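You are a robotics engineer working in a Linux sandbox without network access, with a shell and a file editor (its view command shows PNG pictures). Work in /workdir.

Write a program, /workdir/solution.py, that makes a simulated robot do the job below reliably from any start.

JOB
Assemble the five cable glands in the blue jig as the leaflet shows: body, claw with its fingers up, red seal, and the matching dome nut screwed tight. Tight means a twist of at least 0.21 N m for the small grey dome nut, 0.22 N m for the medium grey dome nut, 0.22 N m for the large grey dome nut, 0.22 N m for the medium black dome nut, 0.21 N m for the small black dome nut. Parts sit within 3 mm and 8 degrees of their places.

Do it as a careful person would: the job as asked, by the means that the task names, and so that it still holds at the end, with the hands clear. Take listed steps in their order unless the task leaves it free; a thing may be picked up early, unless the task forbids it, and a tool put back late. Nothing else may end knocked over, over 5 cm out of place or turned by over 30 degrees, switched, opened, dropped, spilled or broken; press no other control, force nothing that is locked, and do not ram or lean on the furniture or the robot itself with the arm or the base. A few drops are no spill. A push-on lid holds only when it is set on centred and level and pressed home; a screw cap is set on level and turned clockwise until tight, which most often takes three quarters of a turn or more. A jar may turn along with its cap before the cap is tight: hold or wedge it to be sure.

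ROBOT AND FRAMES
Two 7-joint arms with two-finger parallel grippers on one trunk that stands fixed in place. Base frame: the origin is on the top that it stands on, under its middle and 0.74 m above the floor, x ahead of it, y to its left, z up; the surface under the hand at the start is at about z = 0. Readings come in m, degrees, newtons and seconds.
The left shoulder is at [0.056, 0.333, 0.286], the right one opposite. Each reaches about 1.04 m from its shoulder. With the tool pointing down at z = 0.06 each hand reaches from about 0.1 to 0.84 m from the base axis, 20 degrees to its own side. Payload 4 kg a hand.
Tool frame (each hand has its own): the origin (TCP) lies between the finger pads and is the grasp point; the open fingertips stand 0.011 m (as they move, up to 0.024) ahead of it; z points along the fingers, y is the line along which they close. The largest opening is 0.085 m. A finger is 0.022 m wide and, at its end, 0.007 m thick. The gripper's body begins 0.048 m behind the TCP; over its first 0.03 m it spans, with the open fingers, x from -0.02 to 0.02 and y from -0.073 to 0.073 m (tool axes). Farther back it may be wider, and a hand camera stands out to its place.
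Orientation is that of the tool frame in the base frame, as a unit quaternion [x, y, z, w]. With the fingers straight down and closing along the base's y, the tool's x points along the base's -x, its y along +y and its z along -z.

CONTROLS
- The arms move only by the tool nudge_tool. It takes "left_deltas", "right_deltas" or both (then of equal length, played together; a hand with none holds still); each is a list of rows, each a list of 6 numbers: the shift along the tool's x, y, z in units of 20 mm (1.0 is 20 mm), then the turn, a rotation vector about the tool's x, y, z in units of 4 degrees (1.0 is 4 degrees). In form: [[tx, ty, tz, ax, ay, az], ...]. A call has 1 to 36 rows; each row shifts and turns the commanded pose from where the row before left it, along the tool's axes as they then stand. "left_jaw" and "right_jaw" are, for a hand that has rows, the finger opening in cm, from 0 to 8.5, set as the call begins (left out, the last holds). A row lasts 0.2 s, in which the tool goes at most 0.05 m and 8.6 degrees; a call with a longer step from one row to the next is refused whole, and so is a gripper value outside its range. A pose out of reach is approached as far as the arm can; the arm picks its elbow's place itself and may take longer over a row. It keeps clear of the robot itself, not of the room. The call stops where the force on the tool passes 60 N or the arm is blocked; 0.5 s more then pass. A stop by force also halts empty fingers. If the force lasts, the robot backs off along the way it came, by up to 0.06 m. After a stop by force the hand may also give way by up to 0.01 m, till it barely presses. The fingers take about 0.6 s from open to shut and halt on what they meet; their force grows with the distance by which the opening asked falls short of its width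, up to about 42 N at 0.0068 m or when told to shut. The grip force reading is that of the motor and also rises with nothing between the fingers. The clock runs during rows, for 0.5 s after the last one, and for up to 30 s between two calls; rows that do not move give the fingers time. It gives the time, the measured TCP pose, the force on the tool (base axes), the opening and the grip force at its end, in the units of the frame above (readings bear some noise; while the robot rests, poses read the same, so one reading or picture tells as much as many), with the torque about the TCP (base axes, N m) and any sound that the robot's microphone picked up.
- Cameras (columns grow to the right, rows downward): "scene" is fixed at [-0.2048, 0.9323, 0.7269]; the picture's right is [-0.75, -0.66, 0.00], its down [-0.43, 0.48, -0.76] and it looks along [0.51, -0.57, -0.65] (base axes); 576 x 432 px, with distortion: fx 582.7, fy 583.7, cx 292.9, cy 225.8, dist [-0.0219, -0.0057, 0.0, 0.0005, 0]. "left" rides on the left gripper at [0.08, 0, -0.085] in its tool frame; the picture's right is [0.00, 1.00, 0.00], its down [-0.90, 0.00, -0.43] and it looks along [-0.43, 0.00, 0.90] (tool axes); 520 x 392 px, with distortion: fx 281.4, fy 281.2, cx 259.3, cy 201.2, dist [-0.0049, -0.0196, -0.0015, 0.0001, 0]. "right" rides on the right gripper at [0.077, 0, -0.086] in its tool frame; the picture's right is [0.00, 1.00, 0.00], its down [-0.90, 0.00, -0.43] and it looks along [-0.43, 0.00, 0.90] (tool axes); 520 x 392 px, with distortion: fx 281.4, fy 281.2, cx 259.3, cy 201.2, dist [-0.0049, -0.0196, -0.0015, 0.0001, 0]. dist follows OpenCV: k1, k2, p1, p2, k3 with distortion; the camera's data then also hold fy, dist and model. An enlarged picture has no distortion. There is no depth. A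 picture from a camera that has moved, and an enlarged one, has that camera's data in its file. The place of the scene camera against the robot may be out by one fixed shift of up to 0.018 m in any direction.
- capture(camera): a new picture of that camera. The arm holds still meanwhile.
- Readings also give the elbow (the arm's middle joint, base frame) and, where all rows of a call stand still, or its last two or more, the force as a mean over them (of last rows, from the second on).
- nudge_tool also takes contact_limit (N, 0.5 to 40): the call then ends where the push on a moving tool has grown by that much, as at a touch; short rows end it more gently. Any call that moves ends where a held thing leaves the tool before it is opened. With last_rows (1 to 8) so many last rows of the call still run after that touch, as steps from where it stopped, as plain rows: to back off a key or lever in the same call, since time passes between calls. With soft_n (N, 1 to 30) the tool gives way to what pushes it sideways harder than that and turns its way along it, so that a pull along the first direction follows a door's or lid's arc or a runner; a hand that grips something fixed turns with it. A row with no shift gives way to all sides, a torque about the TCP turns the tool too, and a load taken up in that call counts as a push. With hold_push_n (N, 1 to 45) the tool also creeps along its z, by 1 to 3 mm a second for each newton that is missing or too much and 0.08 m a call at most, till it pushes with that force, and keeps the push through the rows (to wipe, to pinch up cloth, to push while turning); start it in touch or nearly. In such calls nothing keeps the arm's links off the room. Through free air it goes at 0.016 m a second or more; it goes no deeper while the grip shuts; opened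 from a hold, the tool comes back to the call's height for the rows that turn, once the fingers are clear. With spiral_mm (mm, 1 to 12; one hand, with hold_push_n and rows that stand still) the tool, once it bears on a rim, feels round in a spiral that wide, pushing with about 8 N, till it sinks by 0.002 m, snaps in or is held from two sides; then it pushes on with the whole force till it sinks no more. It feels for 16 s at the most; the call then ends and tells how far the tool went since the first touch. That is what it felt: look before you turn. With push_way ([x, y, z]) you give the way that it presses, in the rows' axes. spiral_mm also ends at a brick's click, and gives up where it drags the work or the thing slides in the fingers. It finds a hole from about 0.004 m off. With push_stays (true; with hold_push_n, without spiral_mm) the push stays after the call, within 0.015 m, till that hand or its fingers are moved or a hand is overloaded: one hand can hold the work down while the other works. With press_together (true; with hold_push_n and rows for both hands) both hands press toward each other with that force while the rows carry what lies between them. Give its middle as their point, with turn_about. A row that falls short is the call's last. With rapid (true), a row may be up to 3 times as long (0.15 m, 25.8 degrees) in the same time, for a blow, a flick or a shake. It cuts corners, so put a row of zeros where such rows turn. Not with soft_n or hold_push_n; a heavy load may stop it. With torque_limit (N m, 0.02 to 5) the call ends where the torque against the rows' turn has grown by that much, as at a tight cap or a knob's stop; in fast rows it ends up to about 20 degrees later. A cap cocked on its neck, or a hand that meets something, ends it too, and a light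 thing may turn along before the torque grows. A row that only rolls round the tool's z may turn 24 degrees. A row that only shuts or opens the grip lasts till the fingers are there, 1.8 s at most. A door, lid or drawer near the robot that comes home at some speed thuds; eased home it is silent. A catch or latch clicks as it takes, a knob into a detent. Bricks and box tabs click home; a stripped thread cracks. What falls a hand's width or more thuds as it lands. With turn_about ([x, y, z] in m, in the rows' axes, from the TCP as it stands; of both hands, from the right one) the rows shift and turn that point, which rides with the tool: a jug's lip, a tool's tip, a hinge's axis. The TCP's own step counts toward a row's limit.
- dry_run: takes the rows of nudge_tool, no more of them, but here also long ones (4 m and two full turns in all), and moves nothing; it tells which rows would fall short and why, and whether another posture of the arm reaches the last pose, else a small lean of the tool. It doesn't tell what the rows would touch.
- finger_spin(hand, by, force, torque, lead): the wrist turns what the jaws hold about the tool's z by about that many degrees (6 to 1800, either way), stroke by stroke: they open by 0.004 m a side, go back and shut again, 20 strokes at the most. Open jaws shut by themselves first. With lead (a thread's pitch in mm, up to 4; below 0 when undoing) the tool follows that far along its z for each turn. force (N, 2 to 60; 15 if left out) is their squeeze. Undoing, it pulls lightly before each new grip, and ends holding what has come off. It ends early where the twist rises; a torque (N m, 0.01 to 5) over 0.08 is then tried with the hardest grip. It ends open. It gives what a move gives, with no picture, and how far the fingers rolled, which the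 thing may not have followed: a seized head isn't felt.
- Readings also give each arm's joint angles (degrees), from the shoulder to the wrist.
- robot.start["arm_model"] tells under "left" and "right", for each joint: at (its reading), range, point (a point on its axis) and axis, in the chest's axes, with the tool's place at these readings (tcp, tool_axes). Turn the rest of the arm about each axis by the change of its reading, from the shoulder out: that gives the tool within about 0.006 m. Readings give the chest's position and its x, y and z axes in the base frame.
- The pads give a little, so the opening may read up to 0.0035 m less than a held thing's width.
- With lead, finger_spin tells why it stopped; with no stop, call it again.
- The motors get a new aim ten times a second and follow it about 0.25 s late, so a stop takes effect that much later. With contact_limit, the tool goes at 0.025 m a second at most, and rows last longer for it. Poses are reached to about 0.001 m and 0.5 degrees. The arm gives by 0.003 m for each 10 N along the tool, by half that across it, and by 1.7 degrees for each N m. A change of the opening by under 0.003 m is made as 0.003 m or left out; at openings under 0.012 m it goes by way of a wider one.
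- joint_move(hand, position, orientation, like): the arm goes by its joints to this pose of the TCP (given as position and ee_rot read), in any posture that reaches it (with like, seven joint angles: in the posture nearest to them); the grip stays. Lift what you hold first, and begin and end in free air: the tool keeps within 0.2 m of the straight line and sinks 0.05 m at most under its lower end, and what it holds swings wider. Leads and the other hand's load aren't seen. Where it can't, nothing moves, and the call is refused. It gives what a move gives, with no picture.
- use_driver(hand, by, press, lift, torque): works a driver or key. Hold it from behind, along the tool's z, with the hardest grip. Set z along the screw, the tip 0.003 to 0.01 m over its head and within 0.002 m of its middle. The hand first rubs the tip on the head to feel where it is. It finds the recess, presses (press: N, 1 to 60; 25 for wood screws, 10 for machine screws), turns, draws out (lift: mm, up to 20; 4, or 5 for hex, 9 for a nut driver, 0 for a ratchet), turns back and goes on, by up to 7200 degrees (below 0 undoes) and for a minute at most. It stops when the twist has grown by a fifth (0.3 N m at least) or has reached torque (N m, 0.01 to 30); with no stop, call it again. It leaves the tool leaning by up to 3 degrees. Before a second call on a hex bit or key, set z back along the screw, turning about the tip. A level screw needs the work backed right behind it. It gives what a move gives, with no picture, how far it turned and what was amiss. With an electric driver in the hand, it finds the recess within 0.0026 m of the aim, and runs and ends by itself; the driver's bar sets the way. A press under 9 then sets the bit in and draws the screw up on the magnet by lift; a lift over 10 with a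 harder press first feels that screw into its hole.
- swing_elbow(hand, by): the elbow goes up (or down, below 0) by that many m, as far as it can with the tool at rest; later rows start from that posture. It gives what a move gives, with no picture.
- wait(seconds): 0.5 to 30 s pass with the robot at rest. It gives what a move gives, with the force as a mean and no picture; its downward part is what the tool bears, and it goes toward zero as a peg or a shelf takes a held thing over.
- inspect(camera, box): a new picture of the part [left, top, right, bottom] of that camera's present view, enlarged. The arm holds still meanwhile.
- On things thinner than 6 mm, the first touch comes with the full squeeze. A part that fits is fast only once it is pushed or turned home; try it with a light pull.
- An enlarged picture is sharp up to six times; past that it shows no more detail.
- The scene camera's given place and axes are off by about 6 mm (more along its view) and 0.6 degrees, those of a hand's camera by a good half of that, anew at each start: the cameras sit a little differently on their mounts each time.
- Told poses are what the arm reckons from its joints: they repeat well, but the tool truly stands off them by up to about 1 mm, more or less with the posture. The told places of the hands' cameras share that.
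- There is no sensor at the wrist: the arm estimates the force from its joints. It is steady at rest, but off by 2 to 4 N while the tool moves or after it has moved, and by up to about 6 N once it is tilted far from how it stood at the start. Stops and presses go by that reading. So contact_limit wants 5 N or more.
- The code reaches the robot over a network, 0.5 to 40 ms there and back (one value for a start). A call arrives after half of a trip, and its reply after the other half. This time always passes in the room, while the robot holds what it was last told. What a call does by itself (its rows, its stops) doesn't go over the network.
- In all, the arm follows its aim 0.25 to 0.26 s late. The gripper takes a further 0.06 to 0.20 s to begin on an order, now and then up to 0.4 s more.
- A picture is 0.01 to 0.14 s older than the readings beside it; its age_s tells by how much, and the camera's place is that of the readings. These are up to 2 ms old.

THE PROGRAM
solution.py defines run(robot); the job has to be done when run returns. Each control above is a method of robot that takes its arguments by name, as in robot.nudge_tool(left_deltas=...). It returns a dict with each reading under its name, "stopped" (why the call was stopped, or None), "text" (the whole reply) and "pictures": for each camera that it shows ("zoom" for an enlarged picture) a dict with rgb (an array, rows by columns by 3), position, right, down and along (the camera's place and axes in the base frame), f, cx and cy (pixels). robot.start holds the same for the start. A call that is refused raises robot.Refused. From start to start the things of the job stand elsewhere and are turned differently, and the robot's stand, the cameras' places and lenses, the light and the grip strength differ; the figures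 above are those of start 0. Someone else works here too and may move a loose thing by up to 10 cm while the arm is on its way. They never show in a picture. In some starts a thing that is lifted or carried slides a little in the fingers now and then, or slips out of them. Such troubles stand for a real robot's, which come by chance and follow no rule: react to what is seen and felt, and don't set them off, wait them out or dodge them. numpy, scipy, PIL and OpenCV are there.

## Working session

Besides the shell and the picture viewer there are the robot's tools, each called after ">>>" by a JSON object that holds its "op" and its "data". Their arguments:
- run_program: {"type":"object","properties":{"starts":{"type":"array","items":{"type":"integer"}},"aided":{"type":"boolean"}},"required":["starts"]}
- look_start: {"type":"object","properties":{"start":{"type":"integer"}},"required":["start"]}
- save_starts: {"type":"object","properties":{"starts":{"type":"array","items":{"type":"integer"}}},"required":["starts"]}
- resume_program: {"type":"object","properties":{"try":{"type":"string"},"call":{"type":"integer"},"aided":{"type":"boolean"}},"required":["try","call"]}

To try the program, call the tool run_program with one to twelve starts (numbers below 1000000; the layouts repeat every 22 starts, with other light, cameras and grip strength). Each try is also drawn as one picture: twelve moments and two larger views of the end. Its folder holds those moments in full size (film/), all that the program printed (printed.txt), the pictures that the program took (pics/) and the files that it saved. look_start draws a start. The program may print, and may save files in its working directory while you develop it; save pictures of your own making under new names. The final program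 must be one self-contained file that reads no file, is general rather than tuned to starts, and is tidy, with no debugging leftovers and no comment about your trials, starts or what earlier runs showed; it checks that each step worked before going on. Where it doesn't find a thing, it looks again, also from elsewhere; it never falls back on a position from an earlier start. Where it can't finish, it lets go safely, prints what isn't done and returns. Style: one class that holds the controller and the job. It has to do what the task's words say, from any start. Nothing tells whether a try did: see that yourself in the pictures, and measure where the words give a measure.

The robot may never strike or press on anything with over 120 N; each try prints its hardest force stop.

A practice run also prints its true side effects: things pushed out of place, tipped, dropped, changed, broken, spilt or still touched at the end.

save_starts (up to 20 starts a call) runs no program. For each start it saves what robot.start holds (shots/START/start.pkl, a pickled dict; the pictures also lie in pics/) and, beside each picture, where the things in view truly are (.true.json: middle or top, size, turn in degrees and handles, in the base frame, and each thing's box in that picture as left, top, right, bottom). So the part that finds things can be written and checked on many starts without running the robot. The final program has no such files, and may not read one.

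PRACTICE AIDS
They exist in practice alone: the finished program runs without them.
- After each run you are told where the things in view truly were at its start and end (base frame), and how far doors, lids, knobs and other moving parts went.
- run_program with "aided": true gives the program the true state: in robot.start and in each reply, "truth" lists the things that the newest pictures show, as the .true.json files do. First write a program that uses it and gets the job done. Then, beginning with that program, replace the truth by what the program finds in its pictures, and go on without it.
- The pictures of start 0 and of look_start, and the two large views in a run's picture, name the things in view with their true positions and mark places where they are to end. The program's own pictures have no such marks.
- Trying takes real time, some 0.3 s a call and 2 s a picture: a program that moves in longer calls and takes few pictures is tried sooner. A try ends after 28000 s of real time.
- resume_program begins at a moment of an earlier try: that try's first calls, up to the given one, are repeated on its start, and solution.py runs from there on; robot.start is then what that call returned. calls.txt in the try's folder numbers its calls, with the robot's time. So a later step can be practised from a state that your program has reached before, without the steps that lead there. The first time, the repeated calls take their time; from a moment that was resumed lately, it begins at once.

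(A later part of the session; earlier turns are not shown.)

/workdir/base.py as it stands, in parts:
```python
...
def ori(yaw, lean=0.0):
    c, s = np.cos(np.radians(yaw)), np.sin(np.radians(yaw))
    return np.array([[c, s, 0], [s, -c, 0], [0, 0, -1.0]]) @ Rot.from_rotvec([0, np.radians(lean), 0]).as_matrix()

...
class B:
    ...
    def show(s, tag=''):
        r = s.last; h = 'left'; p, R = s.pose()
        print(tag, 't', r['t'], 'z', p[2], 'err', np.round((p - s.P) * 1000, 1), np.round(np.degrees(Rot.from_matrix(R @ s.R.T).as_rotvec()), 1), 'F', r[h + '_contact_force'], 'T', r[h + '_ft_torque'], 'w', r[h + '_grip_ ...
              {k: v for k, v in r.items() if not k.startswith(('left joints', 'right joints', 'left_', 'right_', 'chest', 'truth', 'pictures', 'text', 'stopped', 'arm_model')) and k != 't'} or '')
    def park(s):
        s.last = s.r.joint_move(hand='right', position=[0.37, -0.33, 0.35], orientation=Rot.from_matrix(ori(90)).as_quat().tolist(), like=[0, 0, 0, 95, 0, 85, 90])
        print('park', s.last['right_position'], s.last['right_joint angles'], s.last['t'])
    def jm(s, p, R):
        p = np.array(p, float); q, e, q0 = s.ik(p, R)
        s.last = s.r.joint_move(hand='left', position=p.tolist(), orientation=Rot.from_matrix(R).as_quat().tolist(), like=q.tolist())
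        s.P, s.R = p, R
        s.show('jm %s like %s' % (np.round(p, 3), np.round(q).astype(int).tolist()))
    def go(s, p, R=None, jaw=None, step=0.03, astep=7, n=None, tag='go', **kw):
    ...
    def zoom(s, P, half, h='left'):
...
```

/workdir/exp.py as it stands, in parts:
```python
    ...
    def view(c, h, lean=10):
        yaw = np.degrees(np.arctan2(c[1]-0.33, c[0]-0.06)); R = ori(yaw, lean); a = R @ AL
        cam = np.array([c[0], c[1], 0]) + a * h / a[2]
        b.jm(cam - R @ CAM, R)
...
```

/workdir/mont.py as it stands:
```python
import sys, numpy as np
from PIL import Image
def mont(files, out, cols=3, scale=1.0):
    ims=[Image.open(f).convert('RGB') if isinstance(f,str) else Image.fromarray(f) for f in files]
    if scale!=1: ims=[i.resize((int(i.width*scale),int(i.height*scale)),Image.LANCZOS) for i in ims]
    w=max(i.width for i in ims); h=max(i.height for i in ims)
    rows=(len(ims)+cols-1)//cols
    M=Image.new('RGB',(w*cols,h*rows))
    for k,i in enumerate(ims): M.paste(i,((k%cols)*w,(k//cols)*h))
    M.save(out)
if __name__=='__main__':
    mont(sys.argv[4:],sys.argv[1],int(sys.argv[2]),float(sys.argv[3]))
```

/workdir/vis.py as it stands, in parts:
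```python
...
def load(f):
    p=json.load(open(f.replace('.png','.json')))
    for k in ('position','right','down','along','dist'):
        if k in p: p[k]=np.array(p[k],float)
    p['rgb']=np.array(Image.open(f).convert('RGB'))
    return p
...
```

```bash
cd /workdir; cat runs/016_start16/pics/007_zoom.json; echo; cat runs/016_start16/pics/006_left.json; echo; cat runs/009_start0/pics/057_zoom.json; echo;  cat runs/009_start0/pics/056_left.json; echo; cat t5.py | head -60; python3 -c "
import pickle
for s in (0,1,2,3,4,5):
    d=pickle.load(open(f'shots/{s}/start.pkl','rb')); p=d['pictures']['left']
    import numpy as np
    from scipy.spatial.transform import Rotation as R
    M=R.from_quat(d['left_ee_rot']).as_matrix()
    print((M.T@(np.array(p['position'])-d['left_position'])).round(4), (M.T@np.array(p['along'])).round(3), p['f'],p['cx'],p['cy'],p['rgb'].shape, list(p))
"
```

```text
{"position": [0.0858, 0.6109, 0.4008], "right": [0.9957, -0.0926, 0.0019], "down": [-0.0897, -0.9598, 0.2658], "along": [-0.0228, -0.2649, -0.964], "f": 559.7, "cx": 258.5, "cy": 221.7, "age_s": 0.025}
{"position": [0.0858, 0.6109, 0.4008], "right": [0.9957, -0.0925, 0.002], "down": [-0.0896, -0.9599, 0.2658], "along": [-0.0226, -0.2649, -0.964], "f": 281.4, "cx": 259.3, "cy": 201.2, "fy": 281.2, "dist": [-0.0049, -0.0196, -0.0015, 0.0001, 0], "model": "radial", "age_s": 0.028}
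{"position": [0.3332, 0.4589, 0.1143], "right": [0.8648, 0.5021, -0.002], "down": [0.2492, -0.4257, 0.8699], "along": [0.436, -0.7527, -0.4933], "f": 1661.2, "cx": 232.1, "cy": 1.5, "age_s": 0.023}
{"position": [0.3332, 0.459, 0.1143], "right": [0.8647, 0.5024, -0.002], "down": [0.2494, -0.4258, 0.8698], "along": [0.4361, -0.7526, -0.4934], "f": 281.4, "cx": 259.3, "cy": 201.2, "fy": 281.2, "dist": [-0.0049, -0.0196, -0.0015, 0.0001, 0], "model": "radial", "age_s": 0.016}
from t3 import *
names=['003_left','004_zoom','005_zoom','006_zoom','007_zoom','008_zoom','015_left','016_zoom','017_zoom','021_left','022_zoom','023_zoom','024_zoom','030_left','032_zoom','033_zoom','034_zoom']
P=[load(D+n+'.png') for n in names]
AP=[0.0175,0.022,0.027,0.022,0.0175]
def hexd(n,res,yaw):
    g=(np.arange(2*n+1)-n)*res; X,Y=np.meshgrid(-g,-g,indexing='ij')
    return np.max([X*np.cos(a)+Y*np.sin(a) for a in np.radians(yaw+60*np.arange(6))],0)
obs=[]
for i,p in enumerate(P):
    for k in range(5):
        c=np.array([0.2905,0.394+(k-2)*0.08]); u=proj(p,np.r_[c,0.02])
        if not(40<u[0]<480 and 40<u[1]<352) : continue
        if 'zoom' in names[i] and np.linalg.norm(u-[260,196])>170: continue
        o=np.log(ortho(p,c,0.02,0.05,0.00025)[...,1].astype('f')+10)
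        d=hexd(150,0.00025,30)-AP[k]; T=np.exp(-((d-0.0023)/0.0012)**2); T2=np.exp(-((d-0.0023)/0.003)**2); T=(T/T.sum()-T2/T2.sum()).astype('f')
        S=cv2.matchTemplate(o,T,cv2.TM_CCORR); a,b=np.unravel_index(S.argmax(),S.shape)
        cc=c-(np.array([a,b])-50)*0.00025
        obs.append((i,k,proj(p,np.r_[cc,0.02]),p['f']/np.linalg.norm(p['position']-np.r_[c,0])))
x=np.array([0,0,0,0,0,0, 0.2905,0.394,0,0.02,0.08])
def ctr(x,k): return np.r_[x[6:8]+(k-2)*x[10]*np.array([-np.sin(x[8]),np.cos(x[8])]),x[9]]
def res(x): return np.concatenate([(proj(fix(P[i],x[:6]),ctr(x,k))-u)/sc*1000 for i,k,u,sc in obs]+[x[:3]*50,x[3:6]*30])
r=least_squares(res,x,loss='cauchy',f_scale=0.3,x_scale=1e-3); x=r.x; print(np.round(x*1000,2)); print(np.round(r.fun[:-6].reshape(-1,2),1).tolist())
x=np.r_[x,0.0215,0.026,0.031]
def curves(x):
    out=[];T=[]
    for k,s in zip(range(5),(0,1,2,1,0)):
        H=hexa(ctr(x,k),x[9],x[11+s],30+np.degrees(x[8]),10); t=tang(H); m=(np.arange(60)%10>1)&(np.arange(60)%10<9)
        out.append(H[m]);T.append(t[m])
    return np.vstack(out),np.vstack(T)
for it,rng in enumerate([.0012,.001,.001,.0007,.0007]):
    C,T=curves(x); ob=[]
    for p in P:
        p.setdefault('g',gaussian_filter(p['rgb'].astype(float),(0.8,0.8,0)))
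        q=fix(p,x[:6]); sc=p['f']/np.linalg.norm(C.mean(0)-p['position'])
        ob.append(edges(q,C,T,max(rng*sc,1.5))+(sc,))
    def res(x):
        C,_=curves(x)
        return np.concatenate([(((proj(fix(p,x[:6]),C)-u)*n).sum(1)/sc*1000)[ok] for p,(u,n,ok,sc) in zip(P,ob)]+[x[:3]*100,x[3:6]*50])
    r=least_squares(res,x,loss='cauchy',f_scale=0.2,x_scale=1e-3); x=r.x
    print(np.round(x*1000,2).tolist(),np.median(abs(r.fun)).round(3))
np.save('cam4.npy',x[:6])
C,_=curves(x)
ims=[]
for i in (3,15):
    c=x[6:8]
    cs=[C,hexa(c,x[9],x[13]-.003,30),hexa(c,x[9]-.0015,x[13]-.0045,30),hexa(c,0.004,x[13]-.0045,30),hexa(c,0.004,x[13],30)]
    ims.append(draw(fix(P[i],x[:6]),cs))
mont(ims,'pics/a.png',2,0.85)
[ 0.0795  0.0004 -0.0856] [-0.43  -0.     0.903] 281.4 259.3 201.2 (392, 520, 3) ['position', 'right', 'down', 'along', 'f', 'cx', 'cy', 'fy', 'dist', 'model', 'age_s', 'rgb']
[ 0.0771  0.0004 -0.087 ] [-0.43  -0.001  0.903] 281.4 259.3 201.2 (392, 520, 3) ['position', 'right', 'down', 'along', 'f', 'cx', 'cy', 'fy', 'dist', 'model', 'age_s', 'rgb']
[ 0.0772  0.0002 -0.0871] [-0.43   0.002  0.903] 281.4 259.3 201.2 (392, 520, 3) ['position', 'right', 'down', 'along', 'f', 'cx', 'cy', 'fy', 'dist', 'model', 'age_s', 'rgb']
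[ 0.0775  0.0001 -0.087 ] [-0.43  -0.002  0.903] 281.4 259.3 201.2 (392, 520, 3) ['position', 'right', 'down', 'along', 'f', 'cx', 'cy', 'fy', 'dist', 'model', 'age_s', 'rgb']
[ 0.0766 -0.0006 -0.0869] [-0.431 -0.     0.902] 281.4 259.3 201.2 (392, 520, 3) ['position', 'right', 'down', 'along', 'f', 'cx', 'cy', 'fy', 'dist', 'model', 'age_s', 'rgb']
[ 0.0762  0.0001 -0.0872] [-0.429  0.     0.903] 281.4 259.3 201.2 (392, 520, 3) ['position', 'right', 'down', 'along', 'f', 'cx', 'cy', 'fy', 'dist', 'model', 'age_s', 'rgb']
```

```bash
mkdir -p /workdir/src && cd /workdir && cat > src/a_head.py <<'EOF'
"""Assemble five cable glands in their jig with the left arm and its hand camera."""
from itertools import product
from types import SimpleNamespace

import cv2
import numpy as np
from scipy.optimize import least_squares
from scipy.spatial.transform import Rotation

UP = np.array([0.0, 0.0, 1.0])

# Part dimensions in m, for the small, medium and large size.
ACROSS_FLATS = (0.033, 0.042, 0.052)
NECK = (0.013, 0.01725, 0.022)
BORE = (0.0105, 0.015, 0.020)
RING = (0.010, 0.0145, 0.0195)
HOLE = (0.0055, 0.0075, 0.011)
HEIGHT = {"body": 0.030, "claw": 0.018, "seal": 0.016, "nut": 0.025}
EOF
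cat > src/b_vis.py <<'EOF'


# ---------------------------------------------------------------- geometry

def unit(v):
    return v / np.maximum(np.linalg.norm(v, axis=-1, keepdims=True), 1e-12)


def spin(vector):
    """Rotation matrix of a rotation vector in radians."""
    return cv2.Rodrigues(np.asarray(vector, float))[0]


def yawed(degrees):
    return spin(UP * np.radians(degrees))


def wrap(angle, period=360.0):
    return (angle + period / 2) % period - period / 2


def shape(kind, size):
    """Tubes (inner radius, outer radius, bottom, top), hexagon and circular edges of a part."""
    flat, neck, bore, ring, hole = ACROSS_FLATS[size] / 2, NECK[size], BORE[size], RING[size], HOLE[size]
    wall = ring - 0.0025
    if kind == "body":
        return SimpleNamespace(
            tubes=[(wall, neck, 0, 0.020), (bore, neck, 0.016, 0.030)], hexagon=(wall, flat, 0.008, 0.016),
            rings=[(neck, 0.030), (bore, 0.030), (wall, 0.020), (neck, 0.016)])
    if kind == "claw":
        return SimpleNamespace(tubes=[(wall, ring, 0, 0.018)], hexagon=None,
                               rings=[(ring, 0.018), (wall, 0.018), (ring, 0), (wall, 0)])
    if kind == "seal":
        return SimpleNamespace(tubes=[(0, wall - 0.001, 0, 0.012), (0, ring, 0.012, 0.016)], hexagon=None,
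                               rings=[(ring, 0.016), (wall - 0.001, 0)])
    return SimpleNamespace(tubes=[(hole, flat - 0.001, 0.014, 0.020), (hole, flat - 0.003, 0.020, 0.025)],
                           hexagon=(neck, flat, 0, 0.014), rings=[(hole, 0.025), (flat - 0.0005, 0.014)])


def hex_radius(x, y):
    x, y = np.abs(x), np.abs(y)
    return np.maximum(x, 0.5 * x + 0.8660254 * y)


def inside(form, points):
    x, y, z = points[..., 0], points[..., 1], points[..., 2]
    r = np.hypot(x, y)
    hit = np.zeros(r.shape, bool)
    for inner, outer, low, high in form.tubes:
        hit |= (r > inner + 2e-4) & (r < outer - 2e-4) & (z > low + 2e-4) & (z < high - 2e-4)
    if form.hexagon:
        inner, flat, low, high = form.hexagon
        hit |= (r > inner + 2e-4) & (hex_radius(x, y) < flat - 2e-4) & (z > low + 2e-4) & (z < high - 2e-4)
    return hit


def line(start, end, step):
    count = max(2, int(np.linalg.norm(end - start) / step))
    points = start + (end - start) * ((np.arange(count) + 0.5) / count)[:, None]
    return points, np.tile(unit(end - start), (count, 1))


def circle(radius, z, step):
    a = np.linspace(0, 2 * np.pi, max(12, int(2 * np.pi * radius / step)), endpoint=False)
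    return (np.c_[radius * np.cos(a), radius * np.sin(a), np.full(len(a), z)],
            np.c_[-np.sin(a), np.cos(a), np.zeros(len(a))])


def hex_corners(flat, z):
    a = np.radians(np.arange(30, 391, 60))
    return np.c_[np.cos(a), np.sin(a), 0 * a] * flat / 0.8660254 + z * UP


def hex_loop(flat, z, step):
    corners = hex_corners(flat, z)
    return [line(corners[i], corners[i + 1], step) for i in range(6)]


def contour(kind, size, eye, step):
    """Points and tangents of the edges of a part that show from eye, in the part's own frame."""
    form = shape(kind, size)
    curves = [circle(radius, z, step) for radius, z in form.rings]
    if form.hexagon:
        _, flat, low, high = form.hexagon
        curves += hex_loop(flat, low, step) + hex_loop(flat, high, step)
        curves += [line(a, b, step) for a, b in zip(hex_corners(flat, low)[:6], hex_corners(flat, high))]
    distance, bearing = np.hypot(*eye[:2]), np.arctan2(eye[1], eye[0])
    for _, radius, low, high in form.tubes[:1 if kind == "nut" else None]:
        if distance > 2 * radius and distance > 0.25 * abs(eye[2]):
            for a in bearing + np.arccos(radius / distance) * np.array([1, -1]):
                side = radius * np.array([np.cos(a), np.sin(a), 0])
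                curves.append(line(side + low * UP, side + high * UP, step))
    if kind == "nut" and eye[2] > 0.04:
        rim, along = circle(form.hexagon[1] - 0.0005 - DOME, 0.025 - DOME, step)
        outward, sight = unit(rim * [1, 1, 0]), unit(eye - rim)
        rise = np.arctan2(-(sight * outward).sum(1), sight[:, 2])[:, None]
        far = rise[:, 0] > 0
        curves.append(((rim + DOME * (np.cos(rise) * outward + np.sin(rise) * UP))[far], along[far]))
    points, tangents = (np.vstack(part) for part in zip(*curves))
    rays = points[:, None] + unit(eye - points)[:, None] * np.arange(0.0008, 0.04, 0.0014)[:, None]
    seen = ~inside(form, rays).any(1)
    return points[seen], tangents[seen]


DOME = 0.006


# ---------------------------------------------------------------- pictures

def make_view(picture, error=np.zeros(6)):
    """A picture with its camera corrected by error (shift and turn in the camera's axes) and its edge field."""
    axes = unit(np.array([picture["right"], picture["down"], picture["along"]], float))
    rgb = np.asarray(picture["rgb"], np.float32)
    smooth = cv2.GaussianBlur(np.sqrt(rgb + 6), (0, 0), 0.9)
    dx, dy = cv2.Sobel(smooth, -1, 1, 0) / 8, cv2.Sobel(smooth, -1, 0, 1) / 8
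    xx, yy, xy = (dx * dx).mean(2), (dy * dy).mean(2), (dx * dy).mean(2)
    floor = 5 * np.quantile(xx + yy, 0.4) + 0.04 ** 2
    return SimpleNamespace(
        picture=picture, rgb=rgb, eye=np.array(picture["position"], float) + axes.T @ error[:3],
        axes=spin(error[3:]) @ axes, focus=np.array([picture["f"], picture.get("fy", picture["f"])]),
        centre=np.array([picture["cx"], picture["cy"]]), bend=picture.get("dist", [0, 0])[:2],
        edges=np.dstack([xx - yy, 2 * xy]) / (xx + yy + floor)[..., None], tensor=np.dstack([xx, yy, xy]), floor=floor)


def project(view, points):
    local = (points - view.eye) @ view.axes.T
    flat = local[..., :2] / np.maximum(local[..., 2:], 1e-3)
    r2 = np.minimum((flat ** 2).sum(-1, keepdims=True), 2.0)
    return flat * (1 + view.bend[0] * r2 + view.bend[1] * r2 ** 2) * view.focus + view.centre


def in_picture(view, pixels, border=2):
    return ((pixels >= border) & (pixels <= np.array(view.rgb.shape[1::-1]) - 1 - border)).all(-1)


def on_plane(view, pixels, z):
    rays = np.c_[(np.atleast_2d(pixels) - view.centre) / view.focus, np.ones(len(np.atleast_2d(pixels)))] @ view.axes
    return view.eye + rays * (z - view.eye[2]) / np.minimum(rays[:, 2:], -0.2)


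def sample(image, pixels):
    pixels = pixels.astype(np.float32)
    grid = pixels.reshape(-1, pixels.shape[-2], 2)
    return cv2.remap(image, grid, None, cv2.INTER_LINEAR).reshape(pixels.shape[:-1] + image.shape[2:])


def edge_normals(view, points, tangents):
    pixels = project(view, points)
    along = unit(project(view, points + 1e-4 * tangents) - pixels)
    return pixels, np.stack([along[..., 1], -along[..., 0]], -1)


def edge_response(view, pixels, normals):
    """How plainly an edge with the given normals shows at the pixels, from -1 to 1."""
    field = sample(view.edges, pixels)
    nx, ny = normals[..., 0], normals[..., 1]
    return field[..., 0] * (nx * nx - ny * ny) + field[..., 1] * 2 * nx * ny
EOF
cat > dev.py <<'EOF'
import glob, json, re, os, sys
import numpy as np
from PIL import Image
for f in sorted(glob.glob('/workdir/src/[a-c]_*.py')): exec(compile(open(f).read(), f, 'exec'))
def loadpic(f):
    p=json.load(open(f.replace('.png','.json'))); p['rgb']=np.array(Image.open(f).convert('RGB')); return p
def truth(s):
    out=[]
    for f in glob.glob(f'/workdir/shots/{s%22}/pics/*.true.json'):
        for t in json.load(open(f))['things']:
            n=t['name']
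            if not any(k in n for k in ('gland body','claw','seal','dome nut')): continue
            kind='body' if 'body' in n else 'claw' if 'claw' in n else 'seal' if 'seal' in n else 'nut'
            c=np.array(t['centre'][:2])
            if any(np.linalg.norm(c-o.xy)<0.005 for o in out): continue
            out.append(SimpleNamespace(kind=kind,size=['small','medium','large'].index(n.split()[0]),black='black' in n,xy=c,yaw=t['yaw']))
    return out
EOF
python3 -c "
from dev import *
print([len(truth(s)) for s in range(22)])
# radial profiles
prof={}
for s in (0,1,2,3,4,8,12,13,14,16,19,21):
  T=truth(s)
  for f in sorted(glob.glob(f'runs/016_start{s}/pics/*_zoom.png')):
    v=make_view(loadpic(f))
    for t in T:
        c=np.r_[t.xy,HEIGHT[t.kind]]
        if not in_picture(v,project(v,c),50) or np.hypot(*(c-v.eye)[:2])>0.12: continue
        rs=np.arange(0.003,0.029,0.00025)
        a=np.linspace(0,2*np.pi,72,endpoint=False); e=np.c_[np.cos(a),np.sin(a),0*a]; tg=np.c_[-np.sin(a),np.cos(a),0*a]
        r0={'body':[NECK[t.size],BORE[t.size]],'claw':[RING[t.size],RING[t.size]-.0025],'seal':[RING[t.size]],'nut':[HOLE[t.size]]}[t.kind]
        g=np.arange(-0.008,0.0081,0.0003); D=np.array([(x,y,0) for x in g for y in g])
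        sc=0
        for r in r0:
            px,n=edge_normals(v,c+D[:,None]+e*r,tg); sc=sc+edge_response(v,px,n).mean(1)
        c=c+D[sc.argmax()]
        px,n=edge_normals(v,c+rs[:,None,None]*e,tg)
        prof.setdefault((t.kind,t.size,t.black),[]).append(edge_response(v,px,n).mean(1))
for k in sorted(prof):
    m=np.mean(prof[k],0); pk=[i for i in range(1,len(m)-1) if m[i]>m[i-1] and m[i]>=m[i+1] and m[i]>0.2]
    print(k,len(prof[k]),[(round(rs[i]*1000,2),round(float(m[i]),2)) for i in pk])
" | sed 's/np.float64//g'
```

```text
[16, 16, 16, 16, 16, 16, 16, 16, 16, 16, 16, 16, 16, 16, 16, 16, 16, 16, 16, 16, 16, 16]
('body', 0, False) 4 [((4.5), 0.4), ((5.75), 0.42), ((10.5), 0.98), ((13.0), 0.95), ((16.75), 0.47), ((20.75), 0.58)]
('body', 0, True) 6 [((10.5), 0.91), ((13.0), 0.79), ((15.5), 0.68), ((16.75), 0.64), ((18.0), 0.64)]
('body', 1, False) 6 [((10.0), 0.46), ((15.0), 0.98), ((17.5), 0.95), ((23.0), 0.54)]
('body', 1, True) 3 [((7.25), 0.38), ((9.75), 0.48), ((12.25), 0.49), ((15.0), 0.97), ((17.5), 0.84), ((20.5), 0.69), ((22.5), 0.68), ((25.75), 0.59)]
('body', 2, False) 7 [((13.75), 0.64), ((15.5), 0.65), ((16.5), 0.65), ((19.75), 0.94), ((22.25), 0.91), ((25.25), 0.56), ((28.5), 0.48)]
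('claw', 0, False) 10 [((6.75), 0.84), ((10.25), 0.73), ((13.0), 0.55), ((14.75), 0.55)]
('claw', 1, False) 10 [((7.75), 0.45), ((11.5), 0.82), ((14.75), 0.76), ((18.25), 0.6)]
('claw', 2, False) 8 [((9.0), 0.33), ((11.75), 0.48), ((13.5), 0.5), ((16.5), 0.81), ((20.0), 0.75), ((22.75), 0.6)]
('nut', 0, False) 6 [((5.5), 0.99), ((15.75), 0.92), ((19.5), 0.59)]
('nut', 1, False) 2 [((3.25), 0.53), ((8.0), 0.99), ((14.75), 0.22), ((19.75), 0.94), ((22.75), 0.64), ((25.0), 0.54), ((25.75), 0.54)]
('seal', 0, False) 6 [((4.25), 0.88), ((9.75), 0.97), ((13.5), 0.69)]
('seal', 1, False) 9 [((4.75), 0.55), ((7.25), 0.76), ((14.5), 0.94)]
('seal', 2, False) 6 [((8.0), 0.65), ((10.25), 0.76), ((19.75), 0.91), ((22.75), 0.78)]
```

```bash
cd /workdir && python3 - <<'EOF'
import re
h=open('src/a_head.py').read()
h=h.replace('from itertools import product','from functools import lru_cache\nfrom itertools import product')
h=h.replace('NECK = (0.013, 0.01725, 0.022)','NECK = (0.013, 0.0175, 0.02225)').replace('BORE = (0.0105, 0.015, 0.020)','BORE = (0.0105, 0.015, 0.01975)').replace('HOLE = (0.0055, 0.0075, 0.011)','HOLE = (0.0055, 0.008, 0.011)\nRECESS = (0.00425, 0.00725, 0.01025)\nDOME = 0.006')
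open('src/a_head.py','w').write(h)
b=open('src/b_vis.py').read().replace('\n\nDOME = 0.006\n','').replace('wall = ring - 0.0025','wall = ring - 0.003').replace('rings=[(ring, 0.016), (wall - 0.001, 0)]','rings=[(ring, 0.016), (RECESS[size], 0.016), (wall - 0.001, 0)]')
open('src/b_vis.py','w').write(b)
EOF
cat > src/c_find.py <<'EOF'


# ---------------------------------------------------------------- finding parts

def flatten(view, low, high, z, pitch):
    """The picture as seen from straight above on the plane at height z; rows run along x, columns along y."""
    x, y = np.meshgrid(np.arange(low[0], high[0], pitch), np.arange(low[1], high[1], pitch), indexing="ij")
    points = np.dstack([x, y, np.full(x.shape, z)])
    pixels = project(view, points)
    shrink = pitch * view.focus[0] / np.linalg.norm(view.eye - points.mean((0, 1)))
    rgb = cv2.GaussianBlur(view.rgb, (0, 0), 0.4 * shrink) if shrink > 1.3 else view.rgb
    return sample(rgb, pixels), in_picture(view, pixels), points


def footprint(view, z):
    height, width = view.rgb.shape[:2]
    corners = on_plane(view, np.array([[0, 0], [width, 0], [0, height], [width, height]], float), z)[:, :2]
    return corners.min(0), corners.max(0)


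@lru_cache(maxsize=None)
def stock_contour(kind, size, bearing, slant):
    a, b = np.radians(bearing), np.radians(slant)
    return contour(kind, size, 0.3 * np.array([np.cos(a) * np.sin(b), np.sin(a) * np.sin(b), np.cos(b)]), 0.002)


def quick_contour(kind, size, centre, turn, eye):
    """Contour in the base frame for a part at centre with rotation turn, from a stock of viewing angles."""
    local = turn.T @ (eye - centre)
    bearing = np.degrees(np.arctan2(local[1], local[0]))
    slant = 5 * round(np.degrees(np.arctan2(np.hypot(*local[:2]), local[2])) / 5)
    rest = wrap(bearing, 60) if kind in ("body", "nut") else 0
    points, tangents = stock_contour(kind, size, 10 * round(rest / 10), slant)
    turn = turn @ yawed(bearing - rest)
    return centre + points @ turn.T, tangents @ turn.T


def top_circles(kind, size):
    return {"body": (NECK[size], BORE[size]), "claw": (RING[size], RING[size] - 0.003),
            "seal": (RING[size],), "nut": (HOLE[size],)}[kind]


def circle_candidates(view):
    """Yields kind, size and foot point wherever the top circles of an upright part seem to show."""
    z, pitch = 0.02, 0.0007
    low, high = footprint(view, z)
    rgb, valid, points = flatten(view, low, high, z, pitch)
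    field = edge_field(rgb, valid)[0] * cv2.erode(valid.astype(np.uint8), np.ones((5, 5)))[..., None]
    row, column = np.mgrid[-36:37, -36:37]
    distance, angle = np.hypot(row, column) * pitch, np.arctan2(row, column)
    for kind, size in product(HEIGHT, range(3)):
        scale = (view.eye[2] - z) / (view.eye[2] - HEIGHT[kind])
        weight = sum(np.exp(-((distance - r * scale) / 0.0005) ** 2) for r in top_circles(kind, size))
        weight /= weight.sum()
        score = sum(cv2.filter2D(field[..., i], -1, (weight * wave(2 * angle)).astype(np.float32),
                                 borderType=cv2.BORDER_CONSTANT) for i, wave in enumerate((np.cos, np.sin)))
        peaks = np.argwhere((score > 0.42) & (score == cv2.dilate(score, np.ones((9, 9)))))
        for i, j in sorted(peaks, key=lambda at: -score[tuple(at)])[:12]:
            top = view.eye + (points[i, j] - view.eye) / scale
            yield kind, size, top * [1, 1, 0]


def top_colour(view, kind, size, centre, turn):
    flat = ACROSS_FLATS[size] / 2
    radius = {"body": (NECK[size] + BORE[size]) / 2, "claw": RING[size] - 0.0015,
              "seal": RING[size] - 0.003, "nut": (HOLE[size] + flat - DOME) / 2}[kind]
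    rim = centre + circle(radius, HEIGHT[kind], 0.001)[0] @ turn.T
    return np.quantile(sample(view.rgb, project(view, rim)), 0.65, axis=0)


def hue_of(rgb, table):
    """Red and blue share of colours, taken against the grey of the table."""
    r, g, b = np.moveaxis((rgb + 4) / (table + 4), -1, 0)
    return np.log(r / g), np.log(b / r)


def table_colour(view, centre):
    around = np.vstack([circle(r, 0, 0.004)[0] for r in (0.04, 0.05, 0.06, 0.07)]) + centre * [1, 1, 0]
    pixels = project(view, around)
    colours = sample(view.rgb, pixels)[in_picture(view, pixels)]
    plain = colours.max(1) < 1.45 * colours.min(1) + 4
    return np.median(colours[plain] if plain.sum() > 20 else view.rgb.reshape(-1, 3), axis=0)


def find_parts(view):
    """Upright parts on the table that the picture shows."""
    shifts = np.array([(x, y, 0) for x in (-7e-4, 0, 7e-4) for y in (-7e-4, 0, 7e-4)])[:, None]
    found = []
    for kind, size, centre in circle_candidates(view):
        table = table_colour(view, centre)
        colour = top_colour(view, kind, size, centre, np.eye(3))
        red, blue = hue_of(colour, table)
        if (red > 0.5) != (kind == "seal") or blue > 0.6:
            continue
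        best = (-1,)
        for yaw in range(0, 60 if kind in ("body", "nut") else 1, 5):
            points, tangents = quick_contour(kind, size, centre, yawed(yaw), view.eye)
            pixels, normals = edge_normals(view, points + shifts, tangents)
            scores = edge_response(view, pixels, normals).mean(1)
            best = max(best, (scores.max(), yaw, int(scores.argmax()), len(points)))
        score, yaw, shift, count = best
        if score > 0.4:
            found.append(SimpleNamespace(kind=kind, size=size, centre=centre + shifts[shift, 0], yaw=yaw, score=score,
                                         evidence=(score - 0.35) * count ** 0.5, shade=np.log(colour.mean() / table.mean()), red=red, blue=blue))
    kept = []
    for part in sorted(found, key=lambda p: -p.evidence):
        if all(np.linalg.norm(part.centre - other.centre) > 0.8 * (girth(part) + girth(other)) for other in kept):
            kept.append(part)
    return kept


def girth(part):
    return ACROSS_FLATS[part.size] / 2 if part.kind in ("body", "nut") else RING[part.size]
EOF
python3 - <<'EOF'
b=open('/workdir/src/b_vis.py').read()
old=b[b.index('def make_view'):b.index('def project')]
new='''def edge_field(rgb, valid=None):
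    """Edge direction as a doubled angle, scaled to at most 1 for a plain edge; also the edge strength."""
    smooth = cv2.GaussianBlur(np.sqrt(rgb + 6), (0, 0), 0.8)
    dx, dy = cv2.Sobel(smooth, -1, 1, 0) / 8, cv2.Sobel(smooth, -1, 0, 1) / 8
    xx, yy, xy = (dx * dx).mean(2), (dy * dy).mean(2), (dx * dy).mean(2)
    floor = 5 * np.quantile((xx + yy)[valid], 0.4) + 0.07 ** 2
    return (np.dstack([xx - yy, 2 * xy]) / (xx + yy + floor)[..., None]).astype(np.float32), np.dstack([xx, yy, xy])


def make_view(picture, error=np.zeros(6)):
    """A picture with its camera corrected by error (shift and turn in the camera's axes) and its edge field."""
    axes = unit(np.array([picture["right"], picture["down"], picture["along"]], float))
    rgb = np.asarray(picture["rgb"], np.float32)
    edges, tensor = edge_field(rgb)
    return SimpleNamespace(
        picture=picture, rgb=rgb, eye=np.array(picture["position"], float) + axes.T @ error[:3],
        axes=spin(error[3:]) @ axes, focus=np.array([picture["f"], picture.get("fy", picture["f"])]),
        centre=np.array([picture["cx"], picture["cy"]]), bend=picture.get("dist", [0, 0])[:2],
        edges=edges, tensor=tensor)


'''
open('/workdir/src/b_vis.py','w').write(b.replace(old,new))
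EOF
cat > e1.py <<'EOF'
from dev import *
import time, pickle
rows=[]
t0=time.time();n=0
for s in (0,1,2,3,4,8,12,13,14,16,19,21):
    T=truth(s); allp=[]
    for f in sorted(glob.glob(f'runs/016_start{s}/pics/*_zoom.png')):
        v=make_view(loadpic(f)); n+=1
        for p in find_parts(v):
            p.f=f; p.slant=np.degrees(np.arctan2(np.hypot(*(v.eye-p.centre)[:2]),v.eye[2])); p.px=project(v,p.centre); allp.append(p)
    rows.append((s,T,allp))
print((time.time()-t0)/n)
pickle.dump(rows,open('/tmp/det.pkl','wb'))
EOF
cat > e2.py <<'EOF'
from dev import *
import pickle
rows=pickle.load(open('/tmp/det.pkl','rb'))
st={}; 
for s,T,P in rows:
    for t in T:
        m=[p for p in P if np.linalg.norm(p.centre[:2]-t.xy)<0.012]
        good=[p for p in m if (p.kind,p.size)==(t.kind,t.size)]
        for p in m: p.t=t
        if not good: print(s,'MISS',t.kind,t.size,t.black,t.xy)
        for p in m:
            if p not in good if False else (p.kind,p.size)!=(t.kind,t.size): print(s,'WRONG',t.kind,t.size,t.black,'as',p.kind,p.size,round(p.score,2),p.px.round(),p.f[-12:-9])
        for p in good: st.setdefault((t.kind,t.black),[]).append([p.score,p.shade,p.red,p.blue,np.linalg.norm(p.centre[:2]-t.xy)*1000,abs(wrap(p.yaw-t.yaw,60))])
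    print(s,'other',' '.join(f'{p.kind[0]}{p.size}({p.centre[0]:.2f},{p.centre[1]:.2f}):{p.score:.2f}' for p in P if not hasattr(p,'t') and not(p.kind=='nut' and p.score>0.62)))
np.set_printoptions(linewidth=200,suppress=True)
for k,v in st.items(): print(k,len(v),np.quantile(v,[0,0.1,0.5,1],axis=0).T.round(2).tolist())
EOF
python3 e1.py; python3 e2.py
```

```text
0.7580478809497975
0 WRONG nut 2 False as claw 0 0.46 [ 57. 367.] 034
0 other n1(0.19,0.54):0.58 s2(0.17,0.48):0.46 c1(0.40,0.69):0.91 c0(0.48,0.59):0.78 n1(0.19,0.54):0.45 c1(0.30,0.61):0.47 b1(0.43,0.51):0.57 b2(0.40,0.45):0.70 c0(0.10,0.54):0.85 s1(0.12,0.26):0.86 s0(0.14,0.14):0.92 s0(0.14,0.15):0.62 c0(0.28,0.01):0.56 c1(0.30,0.19):0.41 b2(0.47,0.25):0.58 n0(0.47,0.11):0.53 c1(0.38,0.16):0.43
1 WRONG nut 1 False as body 2 0.61 [215. 279.] 034
1 other c1(0.29,0.65):0.52 s2(0.11,0.22):0.92 c0(0.27,0.07):0.55 c2(0.28,0.10):0.45 c1(0.30,0.24):0.41 n2(0.44,0.34):0.51
2 WRONG body 2 False as claw 2 0.48 [433. 355.] 011
2 WRONG body 1 True as nut 1 0.5 [315. 359.] 007
2 WRONG nut 0 False as body 1 0.53 [ 96. 258.] 011
2 other c1(0.29,0.70):0.49 n1(0.44,0.56):0.49 n2(0.45,0.35):0.56 n1(0.43,0.21):0.55 c0(0.27,0.12):0.49 c2(0.56,0.24):0.56
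3 WRONG seal 1 False as claw 2 0.73 [178. 127.] 024
3 WRONG body 0 True as claw 1 0.61 [383.  24.] 021
3 WRONG nut 0 False as body 1 0.52 [407. 302.] 014
3 other c1(0.14,0.48):0.79 c1(0.29,0.49):0.42 n1(0.45,0.44):0.62 n2(0.43,0.29):0.59 n0(0.45,0.09):0.60 c0(0.27,-0.08):0.56 c1(0.29,0.09):0.46 c2(0.27,-0.05):0.41 c0(0.31,-0.08):0.44 n0(0.45,0.09):0.61
4 WRONG body 1 True as claw 2 0.72 [73. 69.] 021
4 WRONG nut 0 False as body 1 0.48 [328. 334.] 021
4 other c1(0.29,0.59):0.46 c0(0.57,0.59):0.41 b2(0.44,0.27):0.58 n1(0.44,0.27):0.57 n0(0.15,0.16):0.61 n0(0.14,0.16):0.61 c0(0.27,0.02):0.56 c1(0.29,0.20):0.45 c2(0.30,-0.00):0.42 b2(0.44,0.27):0.57
8 WRONG body 0 False as claw 1 0.71 [333. 314.] 017
8 WRONG nut 0 False as body 1 0.6 [407. 282.] 007
8 other n1(0.34,0.54):0.56 c1(0.29,0.50):0.41 n1(0.34,0.54):0.57 s0(0.10,0.05):0.89 c2(0.47,0.03):0.62 c0(0.28,-0.08):0.62 c2(0.28,-0.05):0.40 c2(0.47,0.03):0.54
12 MISS seal 0 False [0.145 0.367]
12 other c1(0.20,0.50):0.73 c1(0.20,0.51):0.68 n1(0.39,0.40):0.56 n2(0.40,0.17):0.59 n2(0.40,0.17):0.59 n0(0.48,0.01):0.48 c0(0.27,-0.08):0.55 c1(0.29,0.10):0.46 c0(0.32,-0.08):0.43 n0(0.48,0.01):0.56
13 WRONG body 0 False as nut 0 0.45 [257. 367.] 035
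13 WRONG claw 1 False as nut 0 0.42 [495.  32.] 024
13 WRONG nut 1 False as claw 2 0.4 [ 82. 329.] 035
13 other c1(0.24,0.64):0.51 n1(0.31,0.34):0.47 s0(0.08,0.26):0.91 s0(0.09,0.13):0.92 s0(0.09,0.13):0.86 c2(0.36,0.16):0.63 n1(0.31,0.34):0.57 c0(0.22,0.07):0.56
14 other c1(0.29,0.70):0.48 c0(0.56,0.73):0.49 c0(0.32,0.79):0.42 n1(0.45,0.55):0.59 c2(0.31,0.26):0.56 c0(0.27,0.12):0.50
16 other c0(0.13,0.58):0.80 c2(0.10,0.02):0.61 c0(0.27,-0.08):0.55 c1(0.29,0.09):0.44 c2(0.28,-0.05):0.41 c0(0.31,-0.08):0.40
19 WRONG body 2 False as body 1 0.47 [488. 272.] 011
19 WRONG seal 1 False as claw 2 0.75 [178. 120.] 031
19 WRONG nut 0 False as body 1 0.63 [203. 329.] 017
19 other c1(0.30,0.70):0.56 c1(0.28,0.11):0.46 c2(0.30,0.09):0.42 c2(0.57,0.21):0.69 b2(0.44,0.40):0.44
21 WRONG nut 1 False as body 2 0.58 [375. 315.] 017
21 WRONG nut 1 False as body 2 0.59 [113. 310.] 035
21 other n1(0.39,0.59):0.55 c1(0.29,0.69):0.51 n1(0.38,0.60):0.60 s1(0.11,0.21):0.91 s0(0.14,0.15):0.92 s0(0.13,0.15):0.85 c2(0.36,0.26):0.59 c0(0.27,0.12):0.57 c2(0.29,0.09):0.41 n0(0.35,0.25):0.54
('body', False) 63 [[0.45, 0.62, 0.76, 0.91], [0.22, 0.35, 0.49, 0.66], [0.0, 0.01, 0.02, 0.05], [-0.09, -0.06, -0.04, -0.01], [0.35, 1.72, 4.57, 10.36], [0.0, 0.0, 1.0, 5.0]]
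('claw', False) 94 [[0.49, 0.6, 0.77, 0.88], [-0.07, 0.56, 0.64, 0.95], [0.03, 0.04, 0.06, 0.08], [-0.18, -0.16, -0.13, -0.09], [0.55, 1.61, 4.75, 11.6], [0.0, 2.0, 14.0, 30.0]]
('seal', False) 94 [[0.45, 0.67, 0.89, 0.95], [-0.27, -0.17, -0.12, 0.07], [0.87, 0.91, 0.98, 1.04], [-1.3, -1.26, -1.21, -0.9], [0.83, 1.53, 4.73, 11.7], [1.0, 5.0, 15.5, 28.0]]
('body', True) 41 [[0.46, 0.6, 0.69, 0.86], [-0.9, -0.75, -0.61, -0.26], [0.02, 0.02, 0.03, 0.05], [-0.08, -0.06, -0.05, -0.02], [1.04, 1.54, 4.42, 11.01], [0.0, 0.0, 2.0, 4.0]]
('nut', False) 37 [[0.45, 0.55, 0.69, 0.81], [0.24, 0.38, 0.48, 0.67], [0.01, 0.01, 0.02, 0.03], [-0.08, -0.06, -0.05, -0.03], [0.63, 2.05, 4.94, 11.99], [0.0, 0.0, 2.0, 18.0]]
```

```bash
cd /workdir && cat >> src/b_vis.py <<'EOF'


def nearest_edges(view, pixels, normals, reach):
    """Offset along the normals to the strongest edge within reach pixels, and how plain that edge is."""
    steps = np.linspace(-reach, reach, 13)
    tensor = sample(view.tensor, pixels[:, None] + normals[:, None] * steps[:, None])
    nx, ny = normals[:, :1], normals[:, 1:]
    strength = np.sqrt(np.maximum(tensor[..., 0] * nx * nx + tensor[..., 1] * ny * ny + 2 * tensor[..., 2] * nx * ny, 0))
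    peak = strength.argmax(1)
    rows, k = np.arange(len(peak)), np.clip(peak, 1, 11)
    before, at, after = strength[rows, k - 1], strength[rows, k], strength[rows, k + 1]
    offset = steps[k] + (steps[1] - steps[0]) * np.clip((after - before) / (4 * at - 2 * before - 2 * after + 1e-9), -1, 1)
    plain = edge_response(view, pixels + normals * offset[:, None], normals)
    return offset, np.maximum(plain, 0) * (k == peak)


def shift(direction, reach):
    return np.r_[np.asarray(direction, float) * reach, 0, 0, 0]


def swing(axis, degrees):
    return np.r_[0, 0, 0, np.asarray(axis, float) * np.radians(degrees)]


def fit(view, outline, centre, turn, freedoms, hidden=None):
    """Moves a model within the freedoms (shifts and swings about its centre) until its edges lie on the picture's.

    outline(eye) gives the model's edges in its own frame; hidden(points) tells which of them something covers.
    Returns the centre, the rotation and the mean edge response.
    """
    freedoms = np.array(freedoms)
    count = {1: 41, 2: 21, 3: 13, 4: 9}.get(len(freedoms), 7)
    grid = np.array(list(product(np.linspace(-1, 1, count), repeat=len(freedoms))), np.float32)
    scale, polishes = 1.0, 0
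    while True:
        points, tangents = outline(turn.T @ (view.eye - centre))
        points, tangents = points @ turn.T, tangents @ turn.T
        pixels, normals = edge_normals(view, centre + points, tangents)
        shown = in_picture(view, pixels) & ~(hidden(centre + points) if hidden else np.False_)
        if shown.sum() < 20:
            return centre, turn, 0.0
        points, pixels, normals = points[shown], pixels[shown], normals[shown]
        if polishes == 3:
            return centre, turn, float(edge_response(view, pixels, normals).mean())
        moved = centre + points + 1e-2 * (freedoms[:, None, :3] + np.cross(freedoms[:, None, 3:], points))
        slope = ((project(view, moved) - pixels) * normals).sum(-1) * 1e2
        spacing = np.sqrt((slope ** 2).mean(1)).max() * scale * 2 / (count - 1)
        if spacing > 0.5:
            offsets = grid @ (slope * scale).astype(np.float32)
            reach = int(np.abs(offsets).max()) + 2
            along = normals[:, None] * np.arange(-reach, reach + 1)[:, None]
            profile = cv2.GaussianBlur(edge_response(view, pixels[:, None] + along, normals[:, None]),
                                       (int(spacing) * 2 + 3, 1), 0.35 * spacing + 0.3)
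            step = scale * grid[profile[np.arange(len(pixels)), np.rint(offsets).astype(int) + reach].sum(1).argmax()]
            scale *= 2.6 / (count - 1)
        else:
            offset, weight = nearest_edges(view, pixels, normals, 3.0)
            weighted = slope * weight / (1 + offset ** 2)
            step = np.linalg.solve(weighted @ slope.T + 10 * np.eye(len(slope)), weighted @ offset)
            polishes += 1
        move = step @ freedoms
        centre, turn = centre + move[:3], spin(move[3:]) @ turn
EOF
cat >> dev.py <<'EOF'
def overlay(view, pts, s=2, gain=1.0):
    im=cv2.resize(np.clip(view.rgb*gain,0,255).astype('u1'),None,fx=s,fy=s,interpolation=cv2.INTER_CUBIC)
    cols=[(0,255,0),(255,255,0),(0,255,255),(255,0,255),(255,128,0)]
    for i,C in enumerate(pts):
        for u in (project(view,C)+0.5)*s-0.5:
            if np.all(np.abs(u)<5000): cv2.circle(im,(int(round(u[0])),int(round(u[1]))),1,cols[i%5],-1)
    return im
def model_points(view,kind,size,c,turn,step=0.001):
    return c+contour(kind,size,turn.T@(view.eye-c),step)[0]@turn.T
from mont import mont
EOF
cat > exp.py <<'EOF'
def run(robot):
    import sys; sys.path.insert(0,'/workdir')
    b = B(robot); b.show = lambda tag='': None
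    b.park(); b.jm([0.30,0.40,0.40], ori(0,15))
    T=[]
    for box in ([0,0,260,196],[260,0,520,196],[130,0,390,196],[0,196,260,392],[260,196,520,392],[130,100,390,296]):
        for t in robot.inspect(camera='left',box=box)['truth']:
            if any(k in t['name'] for k in ('gland body','claw','seal','dome nut')) and all(t['centre']!=o['centre'] for o in T): T.append(t)
    import json; out=[]
    CAM = np.array([0.078, 0, -0.086])
    T.sort(key=lambda t: np.arctan2(t['centre'][1]-0.33,t['centre'][0]-0.06))
    for t in T:
        c=np.array(t['centre']); c[2]=0; r=c[:2]-[0.06,0.33]
        if np.hypot(*r)<0.2 or c[0]>0.47: continue
        az=np.degrees(np.arctan2(r[1],r[0]))
        for lean,z in ((0,0.17),(0,0.075)):
            R=ori(az,lean); p=c+[0,0,z]-(R[:,0]*0.05 if z>0.1 else 0)
            if z<0.1 and np.hypot(*r)<0.24: continue
            try: b.jm(p,R) if z>0.1 else b.go(p,R)
            except robot.Refused: break
            b.zoom(c+[0,0,0.013],0.05); out.append(t)
    json.dump(out,open('order.json','w')); json.dump(T,open('all.json','w')); print(len(T),len(out))
EOF
cat base.py exp.py > solution.py
```

```text
(no output)
```

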